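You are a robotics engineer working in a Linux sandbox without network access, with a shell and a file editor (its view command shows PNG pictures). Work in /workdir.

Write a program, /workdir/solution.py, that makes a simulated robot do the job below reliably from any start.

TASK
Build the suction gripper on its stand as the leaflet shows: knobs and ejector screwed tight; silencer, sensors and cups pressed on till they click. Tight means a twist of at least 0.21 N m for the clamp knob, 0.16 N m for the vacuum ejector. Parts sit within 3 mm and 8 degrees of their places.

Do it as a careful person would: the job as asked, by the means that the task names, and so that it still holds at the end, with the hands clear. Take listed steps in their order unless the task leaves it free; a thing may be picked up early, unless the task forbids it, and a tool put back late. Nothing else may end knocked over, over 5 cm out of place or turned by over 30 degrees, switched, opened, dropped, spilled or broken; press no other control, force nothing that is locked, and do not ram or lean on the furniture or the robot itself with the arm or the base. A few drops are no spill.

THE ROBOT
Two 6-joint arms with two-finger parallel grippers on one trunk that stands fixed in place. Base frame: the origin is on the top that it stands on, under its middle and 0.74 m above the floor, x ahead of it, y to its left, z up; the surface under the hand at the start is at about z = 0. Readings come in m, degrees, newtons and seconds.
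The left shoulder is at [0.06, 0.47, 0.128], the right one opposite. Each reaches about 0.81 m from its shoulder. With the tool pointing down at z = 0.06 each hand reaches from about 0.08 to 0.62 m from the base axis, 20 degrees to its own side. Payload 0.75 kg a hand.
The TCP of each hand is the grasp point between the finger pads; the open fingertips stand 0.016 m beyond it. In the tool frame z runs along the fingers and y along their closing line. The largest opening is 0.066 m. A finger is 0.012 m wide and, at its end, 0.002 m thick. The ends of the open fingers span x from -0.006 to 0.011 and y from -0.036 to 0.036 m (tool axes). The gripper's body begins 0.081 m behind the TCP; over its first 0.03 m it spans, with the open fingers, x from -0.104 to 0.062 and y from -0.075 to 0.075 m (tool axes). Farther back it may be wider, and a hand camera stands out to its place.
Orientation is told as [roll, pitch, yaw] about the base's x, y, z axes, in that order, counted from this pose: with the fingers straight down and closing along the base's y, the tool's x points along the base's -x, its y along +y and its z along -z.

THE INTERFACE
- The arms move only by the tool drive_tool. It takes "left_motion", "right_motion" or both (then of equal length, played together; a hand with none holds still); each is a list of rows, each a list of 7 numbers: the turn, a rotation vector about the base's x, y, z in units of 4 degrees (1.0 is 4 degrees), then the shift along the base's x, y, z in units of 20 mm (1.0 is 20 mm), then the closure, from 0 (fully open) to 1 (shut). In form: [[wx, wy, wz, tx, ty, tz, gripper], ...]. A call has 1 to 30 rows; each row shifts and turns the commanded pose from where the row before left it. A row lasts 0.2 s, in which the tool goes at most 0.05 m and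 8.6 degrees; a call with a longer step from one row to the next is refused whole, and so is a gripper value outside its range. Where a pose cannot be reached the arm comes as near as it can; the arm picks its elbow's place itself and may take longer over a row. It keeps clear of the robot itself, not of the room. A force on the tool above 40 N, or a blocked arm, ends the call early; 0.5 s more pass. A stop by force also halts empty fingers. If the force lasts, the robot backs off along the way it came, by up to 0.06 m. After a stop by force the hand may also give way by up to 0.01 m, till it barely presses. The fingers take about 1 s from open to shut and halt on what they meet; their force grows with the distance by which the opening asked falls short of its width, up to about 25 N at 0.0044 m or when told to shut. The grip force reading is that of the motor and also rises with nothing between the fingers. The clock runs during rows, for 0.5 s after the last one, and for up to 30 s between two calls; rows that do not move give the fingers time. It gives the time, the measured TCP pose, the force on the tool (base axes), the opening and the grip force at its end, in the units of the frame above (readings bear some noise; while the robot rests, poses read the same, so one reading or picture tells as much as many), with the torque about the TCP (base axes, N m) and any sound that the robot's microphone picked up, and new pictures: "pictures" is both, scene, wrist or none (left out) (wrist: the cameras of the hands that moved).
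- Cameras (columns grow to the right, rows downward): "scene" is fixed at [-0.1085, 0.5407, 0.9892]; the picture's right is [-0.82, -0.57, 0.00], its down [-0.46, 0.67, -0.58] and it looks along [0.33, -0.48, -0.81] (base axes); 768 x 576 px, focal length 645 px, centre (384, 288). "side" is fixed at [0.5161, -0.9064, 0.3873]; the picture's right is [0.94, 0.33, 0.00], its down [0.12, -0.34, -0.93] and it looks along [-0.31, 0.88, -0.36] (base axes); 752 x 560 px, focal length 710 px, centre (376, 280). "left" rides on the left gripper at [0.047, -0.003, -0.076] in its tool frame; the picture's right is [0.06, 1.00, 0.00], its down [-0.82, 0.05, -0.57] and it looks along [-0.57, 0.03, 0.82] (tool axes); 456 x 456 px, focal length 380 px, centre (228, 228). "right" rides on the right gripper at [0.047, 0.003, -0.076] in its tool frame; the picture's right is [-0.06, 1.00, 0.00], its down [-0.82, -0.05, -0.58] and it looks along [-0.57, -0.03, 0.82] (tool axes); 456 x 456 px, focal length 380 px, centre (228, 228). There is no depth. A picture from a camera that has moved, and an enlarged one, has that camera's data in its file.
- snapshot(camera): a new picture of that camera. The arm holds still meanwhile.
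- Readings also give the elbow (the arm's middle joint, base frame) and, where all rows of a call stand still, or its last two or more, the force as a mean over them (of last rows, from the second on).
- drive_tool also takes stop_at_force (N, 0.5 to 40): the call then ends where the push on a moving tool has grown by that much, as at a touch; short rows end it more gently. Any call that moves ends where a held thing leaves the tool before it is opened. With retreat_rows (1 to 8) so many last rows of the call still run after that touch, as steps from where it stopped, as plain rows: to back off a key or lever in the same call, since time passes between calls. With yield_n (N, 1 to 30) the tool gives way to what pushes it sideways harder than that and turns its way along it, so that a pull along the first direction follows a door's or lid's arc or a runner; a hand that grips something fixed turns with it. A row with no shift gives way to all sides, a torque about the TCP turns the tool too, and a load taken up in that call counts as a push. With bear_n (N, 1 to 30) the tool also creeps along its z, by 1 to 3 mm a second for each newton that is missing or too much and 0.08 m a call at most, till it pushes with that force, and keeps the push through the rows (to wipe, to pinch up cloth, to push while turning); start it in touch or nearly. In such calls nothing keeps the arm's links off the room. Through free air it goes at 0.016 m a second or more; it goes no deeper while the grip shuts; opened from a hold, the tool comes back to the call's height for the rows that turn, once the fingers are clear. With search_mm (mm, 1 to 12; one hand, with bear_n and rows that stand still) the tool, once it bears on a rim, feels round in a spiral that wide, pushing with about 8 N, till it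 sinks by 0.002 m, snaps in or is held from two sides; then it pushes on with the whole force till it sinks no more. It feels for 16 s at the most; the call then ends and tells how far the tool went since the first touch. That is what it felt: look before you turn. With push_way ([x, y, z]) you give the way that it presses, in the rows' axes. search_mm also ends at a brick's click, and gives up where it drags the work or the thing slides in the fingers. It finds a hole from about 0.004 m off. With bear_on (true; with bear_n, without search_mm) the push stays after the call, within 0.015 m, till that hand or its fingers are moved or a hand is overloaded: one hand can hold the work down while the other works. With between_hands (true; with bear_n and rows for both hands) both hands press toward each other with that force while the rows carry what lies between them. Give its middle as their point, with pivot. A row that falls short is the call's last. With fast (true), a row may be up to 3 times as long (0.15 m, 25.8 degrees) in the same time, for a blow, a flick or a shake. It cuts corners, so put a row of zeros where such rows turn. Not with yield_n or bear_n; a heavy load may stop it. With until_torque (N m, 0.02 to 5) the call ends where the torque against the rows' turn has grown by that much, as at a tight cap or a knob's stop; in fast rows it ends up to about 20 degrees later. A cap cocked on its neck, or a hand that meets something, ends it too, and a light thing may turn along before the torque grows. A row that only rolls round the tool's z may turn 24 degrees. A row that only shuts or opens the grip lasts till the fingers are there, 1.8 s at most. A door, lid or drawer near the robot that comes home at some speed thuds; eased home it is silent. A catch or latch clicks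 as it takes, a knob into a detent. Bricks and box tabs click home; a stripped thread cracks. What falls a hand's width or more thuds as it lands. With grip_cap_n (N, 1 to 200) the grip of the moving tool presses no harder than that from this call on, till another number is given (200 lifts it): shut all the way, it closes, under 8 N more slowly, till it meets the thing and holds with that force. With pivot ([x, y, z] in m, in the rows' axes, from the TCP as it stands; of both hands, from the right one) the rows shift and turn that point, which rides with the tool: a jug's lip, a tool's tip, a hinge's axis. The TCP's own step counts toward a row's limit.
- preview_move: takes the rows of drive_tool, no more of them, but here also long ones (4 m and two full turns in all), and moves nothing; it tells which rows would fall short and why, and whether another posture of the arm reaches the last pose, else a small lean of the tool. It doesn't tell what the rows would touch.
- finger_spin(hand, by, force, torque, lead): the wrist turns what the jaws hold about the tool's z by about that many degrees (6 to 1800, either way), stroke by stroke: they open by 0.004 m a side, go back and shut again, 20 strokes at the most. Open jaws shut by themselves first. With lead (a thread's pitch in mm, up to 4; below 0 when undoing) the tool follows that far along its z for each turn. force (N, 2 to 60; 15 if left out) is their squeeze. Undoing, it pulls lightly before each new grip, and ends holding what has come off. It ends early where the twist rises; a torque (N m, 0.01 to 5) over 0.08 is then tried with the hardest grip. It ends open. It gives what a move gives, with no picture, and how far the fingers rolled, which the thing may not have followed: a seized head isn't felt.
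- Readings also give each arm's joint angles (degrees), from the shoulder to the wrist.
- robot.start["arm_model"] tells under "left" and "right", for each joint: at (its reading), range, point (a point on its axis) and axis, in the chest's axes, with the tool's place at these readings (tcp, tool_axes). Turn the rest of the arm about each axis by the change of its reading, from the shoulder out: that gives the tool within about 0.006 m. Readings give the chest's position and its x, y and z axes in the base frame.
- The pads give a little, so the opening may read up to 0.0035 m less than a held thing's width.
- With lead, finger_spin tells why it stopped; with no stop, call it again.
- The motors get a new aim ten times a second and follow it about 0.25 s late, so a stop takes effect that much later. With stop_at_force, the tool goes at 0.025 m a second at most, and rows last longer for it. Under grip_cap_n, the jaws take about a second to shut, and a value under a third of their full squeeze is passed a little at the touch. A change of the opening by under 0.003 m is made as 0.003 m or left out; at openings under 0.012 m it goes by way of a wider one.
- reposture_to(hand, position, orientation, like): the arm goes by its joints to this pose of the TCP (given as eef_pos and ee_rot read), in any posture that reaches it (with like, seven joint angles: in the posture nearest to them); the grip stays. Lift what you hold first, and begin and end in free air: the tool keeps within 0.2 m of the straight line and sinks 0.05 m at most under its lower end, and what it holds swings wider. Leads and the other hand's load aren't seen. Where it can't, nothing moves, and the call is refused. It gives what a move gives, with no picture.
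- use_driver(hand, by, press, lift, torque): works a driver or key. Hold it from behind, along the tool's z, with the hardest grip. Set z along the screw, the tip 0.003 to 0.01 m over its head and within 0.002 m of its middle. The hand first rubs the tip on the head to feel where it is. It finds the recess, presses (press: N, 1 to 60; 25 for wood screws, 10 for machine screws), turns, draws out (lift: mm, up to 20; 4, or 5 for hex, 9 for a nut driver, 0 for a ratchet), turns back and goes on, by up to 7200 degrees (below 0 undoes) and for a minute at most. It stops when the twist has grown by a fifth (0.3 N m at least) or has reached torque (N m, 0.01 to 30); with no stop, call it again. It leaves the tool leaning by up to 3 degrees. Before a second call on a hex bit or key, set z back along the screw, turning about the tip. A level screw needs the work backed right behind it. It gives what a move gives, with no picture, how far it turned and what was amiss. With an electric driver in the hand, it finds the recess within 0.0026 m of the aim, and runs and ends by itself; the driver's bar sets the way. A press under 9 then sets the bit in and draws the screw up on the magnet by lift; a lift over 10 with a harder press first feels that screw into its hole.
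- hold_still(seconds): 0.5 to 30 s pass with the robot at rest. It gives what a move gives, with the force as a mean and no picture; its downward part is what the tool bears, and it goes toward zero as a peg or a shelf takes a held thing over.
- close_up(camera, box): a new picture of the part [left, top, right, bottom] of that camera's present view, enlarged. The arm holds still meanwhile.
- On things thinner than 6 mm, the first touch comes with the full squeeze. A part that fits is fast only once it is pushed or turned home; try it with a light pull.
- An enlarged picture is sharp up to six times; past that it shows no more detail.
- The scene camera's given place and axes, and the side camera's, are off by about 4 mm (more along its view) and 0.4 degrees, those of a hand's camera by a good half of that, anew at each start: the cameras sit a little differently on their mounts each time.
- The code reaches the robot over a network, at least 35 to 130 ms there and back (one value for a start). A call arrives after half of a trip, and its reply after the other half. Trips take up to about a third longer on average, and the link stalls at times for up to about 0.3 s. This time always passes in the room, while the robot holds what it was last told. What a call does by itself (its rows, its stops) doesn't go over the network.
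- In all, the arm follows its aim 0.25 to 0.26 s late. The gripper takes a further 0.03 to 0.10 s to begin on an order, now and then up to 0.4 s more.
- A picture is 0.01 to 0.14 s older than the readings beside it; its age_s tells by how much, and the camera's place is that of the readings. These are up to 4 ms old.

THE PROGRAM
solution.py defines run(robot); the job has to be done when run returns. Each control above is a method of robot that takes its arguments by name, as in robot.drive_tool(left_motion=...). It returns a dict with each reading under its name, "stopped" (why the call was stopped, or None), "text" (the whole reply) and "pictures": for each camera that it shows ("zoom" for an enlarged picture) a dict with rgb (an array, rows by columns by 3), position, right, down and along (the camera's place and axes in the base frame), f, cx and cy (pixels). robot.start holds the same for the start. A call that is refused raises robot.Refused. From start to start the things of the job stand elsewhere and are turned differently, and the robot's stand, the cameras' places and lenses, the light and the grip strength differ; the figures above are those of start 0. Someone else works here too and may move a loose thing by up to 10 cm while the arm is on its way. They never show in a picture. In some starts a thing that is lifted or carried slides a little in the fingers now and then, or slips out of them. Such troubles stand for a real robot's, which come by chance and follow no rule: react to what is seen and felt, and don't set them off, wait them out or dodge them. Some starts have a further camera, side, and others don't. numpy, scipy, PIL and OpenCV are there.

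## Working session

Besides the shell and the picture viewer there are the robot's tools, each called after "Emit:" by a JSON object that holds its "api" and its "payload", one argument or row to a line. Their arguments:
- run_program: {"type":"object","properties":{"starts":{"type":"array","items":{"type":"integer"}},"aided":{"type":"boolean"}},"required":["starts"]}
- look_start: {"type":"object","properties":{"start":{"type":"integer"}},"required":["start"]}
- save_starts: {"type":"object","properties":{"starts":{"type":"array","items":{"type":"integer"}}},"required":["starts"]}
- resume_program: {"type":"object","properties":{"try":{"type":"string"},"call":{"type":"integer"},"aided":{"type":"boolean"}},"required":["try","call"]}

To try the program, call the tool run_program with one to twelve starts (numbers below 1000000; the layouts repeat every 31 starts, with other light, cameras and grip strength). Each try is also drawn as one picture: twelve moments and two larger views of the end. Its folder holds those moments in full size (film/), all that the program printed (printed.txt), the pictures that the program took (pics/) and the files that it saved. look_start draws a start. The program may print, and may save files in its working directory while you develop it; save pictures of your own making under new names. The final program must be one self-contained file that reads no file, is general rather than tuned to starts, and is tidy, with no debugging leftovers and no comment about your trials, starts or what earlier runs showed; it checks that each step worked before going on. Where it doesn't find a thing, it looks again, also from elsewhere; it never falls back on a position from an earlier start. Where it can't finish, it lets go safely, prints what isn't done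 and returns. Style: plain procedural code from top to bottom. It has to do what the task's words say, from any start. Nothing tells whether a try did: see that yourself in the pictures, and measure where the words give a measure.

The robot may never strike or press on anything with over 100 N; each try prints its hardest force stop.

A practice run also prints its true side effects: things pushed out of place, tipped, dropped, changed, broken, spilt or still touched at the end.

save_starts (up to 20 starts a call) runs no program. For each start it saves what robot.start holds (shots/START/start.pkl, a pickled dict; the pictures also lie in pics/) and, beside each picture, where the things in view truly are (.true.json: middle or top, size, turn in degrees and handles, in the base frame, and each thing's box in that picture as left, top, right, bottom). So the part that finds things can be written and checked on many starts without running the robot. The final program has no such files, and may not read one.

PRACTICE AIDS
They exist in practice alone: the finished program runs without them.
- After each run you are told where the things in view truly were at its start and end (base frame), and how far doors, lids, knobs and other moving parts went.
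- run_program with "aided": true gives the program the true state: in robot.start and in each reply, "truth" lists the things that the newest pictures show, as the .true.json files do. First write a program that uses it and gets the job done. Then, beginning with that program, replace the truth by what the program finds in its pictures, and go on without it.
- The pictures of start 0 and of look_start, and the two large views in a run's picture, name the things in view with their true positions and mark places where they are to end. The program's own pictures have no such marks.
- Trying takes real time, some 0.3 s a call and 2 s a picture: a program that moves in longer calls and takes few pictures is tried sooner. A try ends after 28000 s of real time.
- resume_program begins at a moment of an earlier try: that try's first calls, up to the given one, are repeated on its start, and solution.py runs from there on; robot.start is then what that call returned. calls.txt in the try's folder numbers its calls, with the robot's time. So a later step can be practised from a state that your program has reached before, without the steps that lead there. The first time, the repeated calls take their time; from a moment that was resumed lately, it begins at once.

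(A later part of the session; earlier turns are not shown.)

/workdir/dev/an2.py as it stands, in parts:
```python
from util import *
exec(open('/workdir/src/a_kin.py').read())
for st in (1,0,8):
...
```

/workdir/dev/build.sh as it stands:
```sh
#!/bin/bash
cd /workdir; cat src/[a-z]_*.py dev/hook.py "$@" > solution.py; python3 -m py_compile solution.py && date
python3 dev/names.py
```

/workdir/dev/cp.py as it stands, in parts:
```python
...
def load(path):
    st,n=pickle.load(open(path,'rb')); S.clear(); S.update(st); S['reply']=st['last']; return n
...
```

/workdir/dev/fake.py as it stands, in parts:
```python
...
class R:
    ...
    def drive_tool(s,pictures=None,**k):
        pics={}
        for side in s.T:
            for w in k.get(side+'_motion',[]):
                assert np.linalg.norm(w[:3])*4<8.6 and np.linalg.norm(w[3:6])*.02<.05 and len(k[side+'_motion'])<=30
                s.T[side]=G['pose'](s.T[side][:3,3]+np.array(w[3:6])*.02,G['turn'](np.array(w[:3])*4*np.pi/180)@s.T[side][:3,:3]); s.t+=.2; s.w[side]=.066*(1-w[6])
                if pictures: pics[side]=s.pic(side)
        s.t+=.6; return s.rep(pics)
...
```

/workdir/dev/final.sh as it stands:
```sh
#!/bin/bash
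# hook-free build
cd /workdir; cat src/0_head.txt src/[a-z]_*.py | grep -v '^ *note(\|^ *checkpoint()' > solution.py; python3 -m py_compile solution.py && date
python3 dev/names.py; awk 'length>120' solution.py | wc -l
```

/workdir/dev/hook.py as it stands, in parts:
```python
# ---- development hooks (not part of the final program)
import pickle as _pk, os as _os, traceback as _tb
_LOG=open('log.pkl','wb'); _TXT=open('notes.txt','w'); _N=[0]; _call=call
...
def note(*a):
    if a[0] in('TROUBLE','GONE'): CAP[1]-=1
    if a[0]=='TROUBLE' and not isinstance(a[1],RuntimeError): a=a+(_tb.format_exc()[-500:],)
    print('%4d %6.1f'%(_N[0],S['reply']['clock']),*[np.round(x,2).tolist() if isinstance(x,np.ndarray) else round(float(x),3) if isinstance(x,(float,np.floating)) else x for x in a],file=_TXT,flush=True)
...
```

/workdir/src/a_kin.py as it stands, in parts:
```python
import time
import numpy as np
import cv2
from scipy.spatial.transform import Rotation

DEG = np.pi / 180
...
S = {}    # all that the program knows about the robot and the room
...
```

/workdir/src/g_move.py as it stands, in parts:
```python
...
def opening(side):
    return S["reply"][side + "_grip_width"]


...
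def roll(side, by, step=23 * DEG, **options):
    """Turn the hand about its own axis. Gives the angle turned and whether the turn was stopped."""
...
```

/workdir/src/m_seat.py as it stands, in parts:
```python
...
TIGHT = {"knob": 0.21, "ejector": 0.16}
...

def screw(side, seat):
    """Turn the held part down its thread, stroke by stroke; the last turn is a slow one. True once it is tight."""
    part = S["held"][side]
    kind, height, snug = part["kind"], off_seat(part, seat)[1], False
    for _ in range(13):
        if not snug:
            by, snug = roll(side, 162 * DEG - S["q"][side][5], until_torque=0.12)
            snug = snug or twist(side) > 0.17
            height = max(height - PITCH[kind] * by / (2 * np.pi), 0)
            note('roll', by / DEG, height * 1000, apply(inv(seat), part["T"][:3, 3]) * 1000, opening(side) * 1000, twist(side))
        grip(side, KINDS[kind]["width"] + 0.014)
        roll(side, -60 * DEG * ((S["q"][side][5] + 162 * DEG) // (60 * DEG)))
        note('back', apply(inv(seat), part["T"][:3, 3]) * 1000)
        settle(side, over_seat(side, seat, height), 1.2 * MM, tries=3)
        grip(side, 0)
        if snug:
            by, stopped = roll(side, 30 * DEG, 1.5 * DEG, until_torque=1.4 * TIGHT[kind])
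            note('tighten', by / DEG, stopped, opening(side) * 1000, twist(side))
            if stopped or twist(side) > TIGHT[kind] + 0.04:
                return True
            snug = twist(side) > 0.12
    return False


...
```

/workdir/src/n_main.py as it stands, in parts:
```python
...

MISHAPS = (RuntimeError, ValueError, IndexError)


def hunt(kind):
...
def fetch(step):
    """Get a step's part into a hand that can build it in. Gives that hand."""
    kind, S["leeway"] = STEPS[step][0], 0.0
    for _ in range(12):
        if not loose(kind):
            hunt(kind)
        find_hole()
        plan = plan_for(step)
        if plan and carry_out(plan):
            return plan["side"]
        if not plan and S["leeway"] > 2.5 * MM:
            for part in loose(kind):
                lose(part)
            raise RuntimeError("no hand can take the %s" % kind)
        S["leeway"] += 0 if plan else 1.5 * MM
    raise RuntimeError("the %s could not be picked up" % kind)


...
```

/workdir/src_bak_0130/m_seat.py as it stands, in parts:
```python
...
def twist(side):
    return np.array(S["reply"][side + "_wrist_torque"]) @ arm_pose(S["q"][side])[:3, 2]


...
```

```bash
cd /workdir; cat > solution.py <<'E'
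import numpy as np
from scipy.spatial.transform import Rotation
def run(robot):
    side='left'; r=robot.start
    z=(Rotation.from_euler('xyz',r[side+'_ee_rot'],degrees=True).as_matrix()@np.diag([-1.,1,-1]))[:,2]
    out=[]
    def show(r):
        tw=-np.array(r[side+'_wrist_torque'])@z
        out.append('%.1f:%.2f'%(r[side+'_joint angles'][-1],tw)); return tw
    show(r)
    for i in range(45):
        r=robot.drive_tool(**{side+'_motion':[[*(z*0.5/4),0,0,0,1]]+[[0,0,0,0,0,0,1]]*2})
        if abs(show(r))>0.55 or r.get('heard'): break
    print(' '.join(out), r.get('heard'))
E
```

```text
(no output)
```

Emit:
{"api": "resume_program", "payload": {
  "try": "026_start158",
  "call": 231
}}

```text
start 158: the program ran to its end; ended at 492 s after 45 calls; force stops 0; side effects: st knob1 is still touched; picture: runs/027_start158/film.png
truly, at the start (base frame, m): tool spine middle [0.099, 0.212, 0.023], turned -16.0 degrees; cross arm middle [0.178, 0.358, 0.025], turned 166.0 degrees; stem spring middle [0.346, 0.098, 0.025], turned -11.0 degrees; stem spring middle [0.317, -0.006, 0.025], turned 144.0 degrees; cross arm middle [0.371, 0.289, 0.025], turned -176.0 degrees; stem spring middle [0.433, -0.366, 0.013], turned -85.0 degrees; stem spring middle [0.216, -0.168, 0.013], turned 66.0 degrees; clamp knob middle [0.456, 0.169, 0.01], turned 64.0 degrees; pan sensor middle [0.159, -0.029, 0.008], turned -56.0 degrees; suction cup middle [0.192, -0.238, 0.012], turned 46.0 degrees; suction cup middle [0.383, -0.425, 0.012], turned 62.0 degrees; clamp knob middle [0.484, 0.258, 0.01], turned 6.0 degrees; pan sensor middle [0.439, -0.219, 0.008], turned -119.0 degrees; suction cup middle [0.162, -0.165, 0.012], turned -154.0 degrees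; suction cup middle [0.224, -0.355, 0.012], turned 175.0 degrees; vacuum ejector middle [0.472, 0.108, 0.014], turned -37.0 degrees
truly, at the end (base frame, m): tool spine middle [0.32, 0.06, 0.059], turned -91.0 degrees; cross arm middle [0.321, 0.145, 0.081], turned -91.0 degrees; stem spring middle [0.142, 0.039, 0.013], turned -111.0 degrees; stem spring middle [0.164, -0.097, 0.013], turned 111.0 degrees; cross arm middle [0.319, -0.025, 0.081], turned -92.0 degrees; stem spring middle [0.433, -0.366, 0.013], turned -85.0 degrees; stem spring middle [0.216, -0.168, 0.013], turned 66.0 degrees; clamp knob middle [0.456, 0.169, 0.01], turned 64.0 degrees; pan sensor middle [0.159, -0.029, 0.008], turned -56.0 degrees; suction cup middle [0.192, -0.238, 0.012], turned 46.0 degrees; suction cup middle [0.383, -0.425, 0.012], turned 62.0 degrees; clamp knob middle [0.321, 0.145, 0.078], turned -18.0 degrees; pan sensor middle [0.439, -0.219, 0.008], turned -119.0 degrees; suction cup middle [0.162, -0.165, 0.012], turned -154.0 degrees; suction cup middle [0.224, -0.355, 0.012], turned 175.0 degrees; vacuum ejector middle [0.472, 0.108, 0.014], turned -37.0 degrees
147.3:-0.18 147.5:-0.09 147.5:-0.02 147.5:0.04 147.4:0.11 147.4:0.10 147.2:0.18 146.9:0.25 146.6:0.31 146.1:0.31 145.6:0.30 145.2:0.30 144.8:0.30 144.3:0.34 143.8:0.35 143.4:0.32 143.0:0.35 142.5:0.33 141.9:0.34 141.5:0.33 140.9:0.34 140.3:0.40 139.9:0.35 139.4:0.36 138.9:0.40 138.4:0.38 137.9:0.38 137.4:0.38 136.9:0.42 136.6:0.37 136.2:0.39 135.4:0.40 135.0:0.41 134.6:0.40 134.3:0.42 133.5:0.40 133.1:0.41 132.8:0.42 132.1:0.42 131.5:0.46 131.1:0.41 130.8:0.47 130.2:0.47 129.6:0.43 129.3:0.47 128.8:0.42 None
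```

```bash
cd /workdir; grep -h " roll " runs/026_start1[5-7]*/notes.txt | awk '{printf "%s ", $NF} END{print ""}' | cut -c1-900; cat > solution.py <<'E'
import numpy as np
from scipy.spatial.transform import Rotation
def run(robot):
    side='left'; r=robot.start
    z=(Rotation.from_euler('xyz',r[side+'_ee_rot'],degrees=True).as_matrix()@np.diag([-1.,1,-1]))[:,2]
    out=[]
    def show(r):
        tw=-np.array(r[side+'_wrist_torque'])@z
        out.append('%.1f:%.2f/%.1f'%(r[side+'_joint angles'][-1],tw,r[side+'_grip_width']*1000)); return tw
    show(r)
    for i in range(50):
        r=robot.drive_tool(**{side+'_motion':[[*(z*1.5/4),0,0,0,1]]*2+[[0,0,0,0,0,0,1]]*1})
        if abs(show(r))>2 or r.get('heard') or r['stopped']: break
    print(' '.join(out), r.get('heard'), r['stopped'])
E
```

```text
0.037 0.012 0.064 0.0 0.0 0.042 0.06 -0.12 0.066 0.002 0.018 0.037 0.025 0.069 0.036 -0.363 0.036 0.018 0.048 0.051 0.033 -0.346 0.062 0.009 -0.001 0.028 0.05 0.028 0.03 -0.302 0.02 0.049 0.061 0.03 0.01 0.061 0.055 -0.288 0.037 0.024 0.002 0.033 0.062 -0.224 0.044 0.001 0.032 0.014 0.02 0.009 0.027 -0.424 0.1 -0.003 0.039 0.02 0.067 0.059 -0.004 -0.235 0.043 0.033 0.011 0.022 0.023 -0.268 0.038 0.042 0.008 0.036 0.006 0.048 -0.045 -0.147 0.046 0.061 0.066 0.036 0.02 0.033 0.05 -0.117 -0.018 0.022 0.041 0.041 -0.027 -0.279 0.014 0.046 0.019 0.016 0.027 0.001 0.028 -0.294 0.032 0.049 0.025 0.07 -0.007 0.056 0.054 -0.139 0.055 0.027 0.019 -0.048 0.038 -0.308 0.007 0.022 -0.003 0.052 0.022 0.014 0.028 -0.296 0.029 0.066 0.037 0.039 0.016 0.049 0.023 -0.161 0.066 0.047 0.005 0.053 0.026 -0.128 0.036 0.008 0.043 0.017 0.048 0.022 0.044 -0.247 0.007 0.062 0.047 0.054 0.036 0.019 0.057 -0.168 0
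```

Emit:
{"api": "resume_program", "payload": {
  "try": "026_start158",
  "call": 231
}}

```text
start 158: the program ran to its end; ended at 467 s after 24 calls; force stops 0; side effects: st knob1 is still touched; picture: runs/028_start158/film.png
truly, at the start (base frame, m): tool spine middle [0.099, 0.212, 0.023], turned -16.0 degrees; cross arm middle [0.178, 0.358, 0.025], turned 166.0 degrees; stem spring middle [0.346, 0.098, 0.025], turned -11.0 degrees; stem spring middle [0.317, -0.006, 0.025], turned 144.0 degrees; cross arm middle [0.371, 0.289, 0.025], turned -176.0 degrees; stem spring middle [0.433, -0.366, 0.013], turned -85.0 degrees; stem spring middle [0.216, -0.168, 0.013], turned 66.0 degrees; clamp knob middle [0.456, 0.169, 0.01], turned 64.0 degrees; pan sensor middle [0.159, -0.029, 0.008], turned -56.0 degrees; suction cup middle [0.192, -0.238, 0.012], turned 46.0 degrees; suction cup middle [0.383, -0.425, 0.012], turned 62.0 degrees; clamp knob middle [0.484, 0.258, 0.01], turned 6.0 degrees; pan sensor middle [0.439, -0.219, 0.008], turned -119.0 degrees; suction cup middle [0.162, -0.165, 0.012], turned -154.0 degrees; suction cup middle [0.224, -0.355, 0.012], turned 175.0 degrees; vacuum ejector middle [0.472, 0.108, 0.014], turned -37.0 degrees
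truly, at the end (base frame, m): tool spine middle [0.32, 0.06, 0.059], turned -91.0 degrees; cross arm middle [0.321, 0.145, 0.081], turned -91.0 degrees; stem spring middle [0.142, 0.039, 0.013], turned -111.0 degrees; stem spring middle [0.164, -0.097, 0.013], turned 111.0 degrees; cross arm middle [0.319, -0.025, 0.081], turned -92.0 degrees; stem spring middle [0.433, -0.366, 0.013], turned -85.0 degrees; stem spring middle [0.216, -0.168, 0.013], turned 66.0 degrees; clamp knob middle [0.456, 0.169, 0.01], turned 64.0 degrees; pan sensor middle [0.159, -0.029, 0.008], turned -56.0 degrees; suction cup middle [0.192, -0.238, 0.012], turned 46.0 degrees; suction cup middle [0.383, -0.425, 0.012], turned 62.0 degrees; clamp knob middle [0.321, 0.145, 0.078], turned -24.0 degrees; pan sensor middle [0.439, -0.219, 0.008], turned -119.0 degrees; suction cup middle [0.162, -0.165, 0.012], turned -154.0 degrees; suction cup middle [0.224, -0.355, 0.012], turned 175.0 degrees; vacuum ejector middle [0.472, 0.108, 0.014], turned -37.0 degrees
147.3:-0.18/28.1 147.3:0.18/28.1 145.3:0.38/28.1 142.3:0.40/28.1 139.7:0.45/28.1 136.7:0.53/28.1 133.8:0.51/28.3 130.4:0.44/28.6 127.1:0.43/28.6 123.0:0.31/28.3 119.5:0.21/28.1 117.1:0.26/27.8 114.5:0.34/27.8 111.8:0.36/27.8 107.7:0.27/27.3 106.6:0.53/27.3 104.3:0.64/27.3 101.7:0.71/27.3 98.9:0.78/27.3 90.9:0.04/25.7 88.7:0.08/25.5 86.2:0.22/25.0 83.9:0.27/24.7 82.5:0.59/24.4 75.7:0.04/0.0 None stopped in row 3 (left hand): the held thing left the tool; the commanded pose is now the measured one
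```

```bash
cd /workdir; cat > solution.py <<'E'
def run(robot):
    robot.hold_still(seconds=0.5)
E
```

```text
(no output)
```

Emit:
{"api": "resume_program", "payload": {
  "try": "026_start158",
  "call": 231
}}

```text
start 158: the program ran to its end; ended at 438 s after 1 calls; force stops 0; side effects: st knob1 is still touched; picture: runs/029_start158/film.png
truly, at the start (base frame, m): tool spine middle [0.099, 0.212, 0.023], turned -16.0 degrees; cross arm middle [0.178, 0.358, 0.025], turned 166.0 degrees; stem spring middle [0.346, 0.098, 0.025], turned -11.0 degrees; stem spring middle [0.317, -0.006, 0.025], turned 144.0 degrees; cross arm middle [0.371, 0.289, 0.025], turned -176.0 degrees; stem spring middle [0.433, -0.366, 0.013], turned -85.0 degrees; stem spring middle [0.216, -0.168, 0.013], turned 66.0 degrees; clamp knob middle [0.456, 0.169, 0.01], turned 64.0 degrees; pan sensor middle [0.159, -0.029, 0.008], turned -56.0 degrees; suction cup middle [0.192, -0.238, 0.012], turned 46.0 degrees; suction cup middle [0.383, -0.425, 0.012], turned 62.0 degrees; clamp knob middle [0.484, 0.258, 0.01], turned 6.0 degrees; pan sensor middle [0.439, -0.219, 0.008], turned -119.0 degrees; suction cup middle [0.162, -0.165, 0.012], turned -154.0 degrees; suction cup middle [0.224, -0.355, 0.012], turned 175.0 degrees; vacuum ejector middle [0.472, 0.108, 0.014], turned -37.0 degrees
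truly, at the end (base frame, m): tool spine middle [0.32, 0.06, 0.059], turned -91.0 degrees; cross arm middle [0.321, 0.145, 0.081], turned -91.0 degrees; stem spring middle [0.142, 0.039, 0.013], turned -111.0 degrees; stem spring middle [0.164, -0.097, 0.013], turned 111.0 degrees; cross arm middle [0.319, -0.025, 0.081], turned -92.0 degrees; stem spring middle [0.433, -0.366, 0.013], turned -85.0 degrees; stem spring middle [0.216, -0.168, 0.013], turned 66.0 degrees; clamp knob middle [0.456, 0.169, 0.01], turned 64.0 degrees; pan sensor middle [0.159, -0.029, 0.008], turned -56.0 degrees; suction cup middle [0.192, -0.238, 0.012], turned 46.0 degrees; suction cup middle [0.383, -0.425, 0.012], turned 62.0 degrees; clamp knob middle [0.321, 0.145, 0.078], turned -4.0 degrees; pan sensor middle [0.439, -0.219, 0.008], turned -119.0 degrees; suction cup middle [0.162, -0.165, 0.012], turned -154.0 degrees; suction cup middle [0.224, -0.355, 0.012], turned 175.0 degrees; vacuum ejector middle [0.472, 0.108, 0.014], turned -37.0 degrees
```

```bash
cd /workdir; python3 - <<'E'
import glob,re,pickle,numpy as np
from scipy.spatial.transform import Rotation
for f in sorted(glob.glob('runs/02[346]*/notes.txt')):
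    g=[float(l.split()[4]) for l in open(f) if ' gripped ' in l]
    ns=[int(l.split()[0]) for l in open(f) if ' tighten ' in l]
    calls={}
    fh=open(f.replace('notes.txt','log.pkl'),'rb')
    try:
        while True:
            x=pickle.load(fh)
            if x[0]=='call' and any(n-1<=x[1]<=n for n in ns): calls[x[1]]=x
    except EOFError: pass
    out=[]
    for n in ns:
        side='left' if 'left_motion' in calls[n][3] else 'right'
        def tw(r):
            z=(Rotation.from_euler('xyz',r[side+'_ee_rot'],degrees=True).as_matrix()@np.diag([-1.,1,-1]))[:,2]
            return -np.array(r[side+'_wrist_torque'])@z
        out.append('%s %.2f>%.2f F%.0f w%.1f'%(side[0],tw(calls[n-1][4]),tw(calls[n][4]),calls[n-1][4][side+'_grasp_force'],calls[n-1][4][side+'_grip_width']*1000))
    print(f[5:17],'%.0f-%.0f'%(min(g,default=0),max(g,default=0)),out)
E
```

```text
023_start101 32-34 ['l -0.03>-0.06 F33 w28.1', 'r 0.00>-0.01 F33 w28.3', 'r -0.07>-0.08 F34 w26.6']
023_start103 28-28 ['l 0.01>-0.09 F28 w28.0', 'r -0.04>-0.01 F28 w28.0', 'r -0.01>0.00 F28 w26.6']
023_start105 26-26 ['l 0.01>-0.02 F26 w28.1', 'r -0.00>-0.00 F26 w28.1', 'r -0.05>-0.04 F26 w26.7']
023_start106 30-31 ['l 0.01>0.01 F30 w28.7', 'l 0.02>-0.02 F30 w28.1', 'l -0.02>-0.01 F30 w26.7']
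023_start107 32-34 ['l -0.04>-0.08 F33 w28.1', 'l -0.01>-0.03 F33 w28.1', 'l 0.00>0.02 F33 w26.6']
023_start109 27-28 ['l -0.01>-0.01 F28 w28.9', 'l 0.04>0.01 F28 w28.1', 'l -0.01>0.00 F28 w26.6']
023_start110 27-28 ['l -0.02>-0.03 F28 w28.2', 'l -0.06>-0.04 F28 w28.2', 'l 0.02>-0.10 F28 w26.7']
023_start113 32-34 ['l 0.03>-0.05 F32 w28.1', 'l -0.08>-0.06 F33 w28.1', 'l -0.04>-0.09 F33 w26.6']
023_start115 26-26 ['l -0.01>0.02 F26 w28.7', 'l 0.01>-0.04 F26 w28.2', 'l 0.02>-0.05 F26 w26.9']
023_start93/ 24-26 ['l -0.01>-0.03 F25 w28.2', 'r 0.05>-0.03 F25 w28.2', 'r -0.02>-0.12 F25 w26.6']
023_start94/ 28-28 ['l -0.01>0.01 F28 w28.1', 'r 0.01>-0.06 F28 w28.1', 'r 0.04>-0.00 F28 w27.0']
023_start97/ 28-30 ['l 0.02>-0.06 F29 w28.0', 'l -0.00>-0.03 F29 w28.6', 'l 0.00>-0.01 F29 w26.6']
024_start126 4-26 ['l -0.01>-0.04 F25 w28.3', 'r 0.00>-0.03 F25 w28.4', 'r -0.02>-0.22 F26 w26.7']
024_start127 4-27 ['l -0.01>-0.03 F26 w28.6', 'r 0.00>-0.13 F26 w28.8', 'l -0.03>-0.06 F26 w26.8']
024_start129 4-33 ['l -0.00>-0.07 F32 w28.1', 'r -0.04>-0.12 F33 w28.1', 'r 0.05>-0.03 F33 w26.7']
024_start131 4-34 ['l 0.02>-0.09 F33 w28.1', 'r 0.01>-0.02 F33 w28.1', 'l -0.01>-0.12 F33 w26.7']
024_start135 3-28 ['l -0.02>-0.02 F27 w28.8', 'l -0.03>-0.15 F27 w28.4', 'l -0.03>-0.02 F27 w26.6']
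024_start139 4-34 ['l 0.03>-0.13 F33 w28.2', 'l -0.00>0.32 F33 w28.8', 'l 0.01>-0.00 F33 w26.6']
024_start143 3-28 ['l -0.01>0.02 F28 w28.2', 'r -0.01>-0.06 F28 w28.2', 'r 0.02>-0.01 F28 w26.7']
024_start145 3-33 ['l -0.01>-0.02 F33 w28.3', 'r 0.03>-0.04 F33 w28.1', 'r 0.00>-0.04 F33 w26.8']
024_start148 4-28 ['l -0.02>-0.11 F28 w28.1', 'l -0.05>-0.07 F28 w28.3', 'l -0.01>-0.08 F28 w26.6']
024_start149 4-34 ['l 0.03>-0.06 F33 w28.4', 'l -0.05>0.01 F33 w28.0', 'l -0.06>0.04 F32 w26.6']
024_start151 3-33 []
024_start154 3-33 ['l 0.04>-0.04 F33 w28.0', 'l -0.04>-0.01 F33 w28.4', 'l 0.04>-0.00 F33 w26.4']
026_start158 32-34 ['l 0.02>-0.19 F33 w28.1', 'r -0.02>-0.02 F33 w28.6', 'l -0.02>-0.03 F33 w26.8']
026_start161 24-25 ['l -0.04>-0.01 F24 w28.6', 'r -0.01>-0.13 F24 w28.3', 'l 0.02>-0.10 F24 w26.8']
026_start164 33-34 ['l -0.05>-0.01 F33 w28.6', 'r 0.02>-0.06 F33 w28.2', 'r -0.02>0.00 F34 w26.5']
026_start173 32-34 ['l -0.02>-0.00 F32 w28.1', 'r -0.02>-0.06 F33 w28.1', 'r 0.01>-0.05 F33 w26.6']
026_start174 29-30 ['l 0.01>-0.08 F29 w28.1', 'r 0.01>-0.04 F29 w28.1', 'r -0.01>0.03 F29 w26.7']
026_start176 32-34 ['l -0.04>-0.00 F33 w28.2', 'r 0.02>-0.01 F34 w28.2', 'r 0.01>-0.01 F33 w27.0']
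026_start178 32-34 ['l -0.01>-0.07 F33 w28.1', 'r 0.02>-0.01 F33 w28.1', 'r -0.03>-0.02 F33 w26.5']
026_start181 32-33 ['l 0.05>-0.05 F33 w28.1', 'l -0.01>-0.03 F33 w28.4', 'l 0.02>0.01 F33 w26.7']
026_start182 33-34 ['l -0.04>-0.01 F33 w28.1', 'l 0.02>0.00 F33 w28.3', 'l 0.02>-0.03 F33 w26.6']
026_start183 30-32 ['l -0.02>0.01 F31 w28.3', 'l 0.03>-0.05 F32 w28.0', 'l 0.00>-0.02 F31 w26.6']
026_start184 32-34 ['l 0.01>-0.01 F33 w28.2', 'r -0.01>-0.07 F33 w28.2', 'r 0.02>-0.10 F33 w26.7']
026_start185 23-24 ['l -0.05>-0.01 F23 w28.6', 'l 0.00>-0.02 F23 w28.4', 'l -0.01>-0.07 F23 w26.8']
```

```bash
cd /workdir; grep tighten runs/026_start185/notes.txt; cat > solution.py <<'E'
import numpy as np
from scipy.spatial.transform import Rotation
def run(robot):
    side='left'; r=robot.start
    z=(Rotation.from_euler('xyz',r[side+'_ee_rot'],degrees=True).as_matrix()@np.diag([-1.,1,-1]))[:,2]
    out=[]
    def show(r):
        tw=-np.array(r[side+'_wrist_torque'])@z
        out.append('%.1f:%.2f/%.1f'%(r[side+'_joint angles'][-1],tw,r[side+'_grip_width']*1000)); return tw
    show(r)
    for i in range(14):
        r=robot.drive_tool(**{side+'_motion':[[*(z*1.0/4),0,0,0,1]]*2})
        if abs(show(r))>2 or r.get('heard') or r['stopped']: break
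    print(' '.join(out), r.get('heard'), r['stopped'])
E
```

```text
 219  396.0 tighten 9.04 True 28.2 -0.01
 302  527.9 tighten 4.622 True 28.0 -0.015
 404  698.7 tighten 7.591 True 26.8 -0.071
```

Emit:
{"api": "resume_program", "payload": {
  "try": "026_start158",
  "call": 441
}}

```text
start 158: the program ran to its end; ended at 793 s after 14 calls; force stops 3, the hardest at 48 N; side effects: none; picture: runs/030_start158/film.png
truly, at the start (base frame, m): tool spine middle [0.099, 0.212, 0.023], turned -16.0 degrees; cross arm middle [0.178, 0.358, 0.025], turned 166.0 degrees; stem spring middle [0.346, 0.098, 0.025], turned -11.0 degrees; stem spring middle [0.317, -0.006, 0.025], turned 144.0 degrees; cross arm middle [0.371, 0.289, 0.025], turned -176.0 degrees; stem spring middle [0.433, -0.366, 0.013], turned -85.0 degrees; stem spring middle [0.216, -0.168, 0.013], turned 66.0 degrees; clamp knob middle [0.456, 0.169, 0.01], turned 64.0 degrees; pan sensor middle [0.159, -0.029, 0.008], turned -56.0 degrees; suction cup middle [0.192, -0.238, 0.012], turned 46.0 degrees; suction cup middle [0.383, -0.425, 0.012], turned 62.0 degrees; clamp knob middle [0.484, 0.258, 0.01], turned 6.0 degrees; pan sensor middle [0.439, -0.219, 0.008], turned -119.0 degrees; suction cup middle [0.162, -0.165, 0.012], turned -154.0 degrees; suction cup middle [0.224, -0.355, 0.012], turned 175.0 degrees; vacuum ejector middle [0.472, 0.108, 0.014], turned -37.0 degrees
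truly, at the end (base frame, m): tool spine middle [0.32, 0.06, 0.059], turned -91.0 degrees; cross arm middle [0.321, 0.145, 0.081], turned -90.0 degrees; stem spring middle [0.142, 0.039, 0.013], turned -111.0 degrees; stem spring middle [0.164, -0.097, 0.013], turned 111.0 degrees; cross arm middle [0.318, -0.025, 0.081], turned -90.0 degrees; stem spring middle [0.433, -0.366, 0.013], turned -85.0 degrees; stem spring middle [0.216, -0.168, 0.013], turned 66.0 degrees; clamp knob middle [0.319, -0.025, 0.078], turned 35.0 degrees; pan sensor middle [0.159, -0.029, 0.008], turned -56.0 degrees; suction cup middle [0.192, -0.238, 0.012], turned 46.0 degrees; suction cup middle [0.383, -0.425, 0.012], turned 62.0 degrees; clamp knob middle [0.321, 0.145, 0.078], turned -4.0 degrees; pan sensor middle [0.439, -0.219, 0.008], turned -119.0 degrees; suction cup middle [0.162, -0.165, 0.012], turned -154.0 degrees; suction cup middle [0.224, -0.355, 0.012], turned 175.0 degrees; vacuum ejector middle [0.196, 0.007, 0.014], turned 100.0 degrees
75.0:0.01/0.0 73.7:0.02/0.0 71.5:-0.02/0.0 69.1:-0.00/0.0 67.3:0.03/0.0 65.3:0.01/0.0 63.3:-0.02/0.0 61.0:-0.00/0.0 59.3:0.01/0.0 57.1:0.04/0.0 55.1:-0.01/0.0 53.4:0.00/0.0 51.2:0.02/0.0 49.4:-0.01/0.0 46.8:-0.01/0.0 None None
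```

```bash
cd /workdir; python3 - <<'E'
def sub(f,a,b):
    s=open(f).read(); assert s.count(a)==1,(f,a,s.count(a)); open(f,'w').write(s.replace(a,b))
sub('src/m_seat.py','''def screw(side, seat):''','''def tighten(side, wanted):
    """Turn the held part slowly till it takes a twist well over the wanted one. False if it is not that far yet."""
    by, stopped = roll(side, 30 * DEG, 1.5 * DEG, until_torque=1.4 * wanted)
    note('tighten', by / DEG, stopped, opening(side) * 1000, twist(side))
    if not stopped and twist(side) < wanted + 0.06:
        return False
    for _ in range(5):
        if twist(side) < wanted + 0.15:
            by = roll(side, 2.5 * DEG, 1.5 * DEG)[0]
            note('more', by / DEG, opening(side) * 1000, twist(side))
    return True


def screw(side, seat):''')
sub('src/m_seat.py','''        if snug:
            by, stopped = roll(side, 30 * DEG, 1.5 * DEG, until_torque=1.4 * TIGHT[kind])
            note('tighten', by / DEG, stopped, opening(side) * 1000, twist(side))
            if stopped or twist(side) > TIGHT[kind] + 0.04:
                return True
            snug = twist(side) > 0.12
''','''        if snug and tighten(side, TIGHT[kind]):
            return True
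        snug = snug and twist(side) > 0.12
''')
sub('src/a_kin.py','import time\nimport numpy as np\nimport cv2\n','import cv2\nimport numpy as np\n')
sub('dev/hook.py','import pickle as _pk,','import time, pickle as _pk,')
sub('src/n_main.py','''MISHAPS = (RuntimeError, ValueError, IndexError)
''','''MISHAPS = (RuntimeError, ValueError, IndexError)
PATIENCE = 3600    # seconds on the robot's clock after which nothing more is tried
''')
sub('src/n_main.py','''    for _ in range(12):
        try:
            if troubled:''','''    for _ in range(12):
        if S["reply"]["clock"] > PATIENCE:
            break
        try:
            if troubled:''')
E
grep -n "time\." src/*.py; bash dev/final.sh; awk 'length>120 {print FILENAME":"FNR": "$0}' src/*.py | grep -v " note("
```

```text
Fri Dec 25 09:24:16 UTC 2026
27
src/d_models.py:5:     block("grey", 0, 12, 79.1, 124.1) + rod("black", 12, 35.1, 30.9) + block("white", 11, 12.2, 6.6, 60, -68, 0)[:1] + oblong(12.2, 6.6, 60, -68, 0)
src/d_models.py:43:                    for y in np.linspace(inner, outer, int((outer - inner) / 6.5) + 2) if x in (low, high) or y in (inner, outer)]
src/e_parts.py:11:             points += [end.mean(0) + s * (end - end.mean(0))[k % 2::2] for end in (low, high) for k, s in enumerate(shares)]
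src/e_parts.py:51:         + [("cone", 11.4 * np.cos(a), 11.4 * np.sin(a), 9.5, 18.5, 3.6, 3.6, "black") for a in np.arange(6) * np.pi / 3],
src/f_room.py:6: KEEP_OUT = shape([i for s in PAIR for i in rod("robot", -60, 87, 113, 66, 470 * s) + rod("robot", 87, 160, 52, 63, 470 * s)]
src/f_room.py:93:     return min(distance(OWN_ZONES, apply(T, finger_points(OPEN))), distance(OWN_ZONES, apply(T, PALM[:, :3]), PALM[:, 3]))
src/g_move.py:150:     gap = min(body_gap(space, side, T, q), finger_gap(space, T, width), T[2, 3] - 0.016 - floor, own_gap(side, q) + 0.012)
src/g_move.py:270:     levers = np.array([apply(forward(side, q + S["offsets"][side] + 1e-6 * e), point) - begin for e in np.eye(6)]) / 1e-6
src/g_move.py:274:         if force and (S["snaps"] > snaps or bearing(side) > 35 or np.linalg.norm(apply(S["at"][side], point) - begin) > 0.008):
src/i_find.py:110:     return seen.sum() / max(len(P), 0.3 * len(every) if kind == "sensor" or colour == "brass" else 16), view["paints"][colour][v, u].mean()
src/i_find.py:145:                 T = resting(kind, apply(T, K["model"]["middle"]) + on_level(view, px, spot[2])[0] - spot, yaw * DEG, tilt)
src/i_find.py:180:     chosen = [T for k, (score, _, T) in enumerate(slid) if k < tries or (k in firsts.values() and score > 0.6 * slid[0][0])]
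src/i_find.py:236:         if share < 0.6 or grain > 0.0013 or grain / share > 0.8 * part["grain"] and colour > 0.4 and part["merit"] > 0.68:
src/j_survey.py:32:             view = look(side, point, (far, far + 0.04, far - 0.03), toward + (turned * out + np.array([0, 15, -15, 30, -30])) * DEG,
src/j_survey.py:35:                 S["lens"][side] = {"f": view["f"], "c": view["c"], "free": cv2.erode(view["free"], np.ones((31, 31), np.uint8))}
src/k_plan.py:28:     return pose((across, aside, 0.016 - depth), rot_z(swivel) @ rot_y(np.pi - lean) @ rot_z(spin)) @ pose((0, 0, -height))
src/k_plan.py:93:     """The handiest way to take a lying part by a hold: cost, its pose in the hand and the opening. None if there is none.
src/k_plan.py:150:     return 0 if KINDS[kind]["spins"] else 3 * max(0, -hold[0]) + (4 * max(0, hold[0] - 15 * DEG) if kind == "cup" else 0)
src/k_plan.py:164:                 put = best_put(space, side, kind, hold_pose(kind, hold, first_spin(kind)), turned(kind, seat_pose(step)),
src/k_plan.py:216:             found = [(side, hold, best_pick(here, side, kind, part["T"], hold)) for side in SIDES for hold in KINDS[kind][group]]
src/l_pick.py:78:         swung = [nudged(mean, centre, np.r_[0, 0, 0, pitch * DEG * tool[:3, 1]]) for pitch in (-21, -14, -7, 0, 7, 14, 21)]
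src/l_pick.py:102:     if not -(0.016 if kind == "cup" else 0.006) < opening(side) - span(kind, in_hand) < 0.004 or opening(side) < 0.4 * span(kind, in_hand):
src/l_pick.py:120:     ways = [rot_z(a) @ (0.126 * unit(away) - away) / np.cos(a) + 0.003 * EZ for a in np.array([0, 25, -25, 50, -50]) * DEG]
src/l_pick.py:145:     path = line(side, S["at"][side], backed(grasp, 0.045)) + line(side, backed(grasp, 0.045), backed(grasp, 0.022), 0.012)
src/m_seat.py:152:         seat = sight_seat(view_after(side, line(side, S["at"][side], over_seat(side, seat, entry + 0.006), 0.003)), side, step)
src/m_seat.py:241:     """Fit a built-in part to a view. True if it is seen on its seat, False if it is missing, None if that is unclear."""
src/n_main.py:71:                 if distance(space, apply(T, KINDS[kind]["skin"])) > 0.01 and put_as_held(side, alike(kind, T, part["in_hand"])):
```

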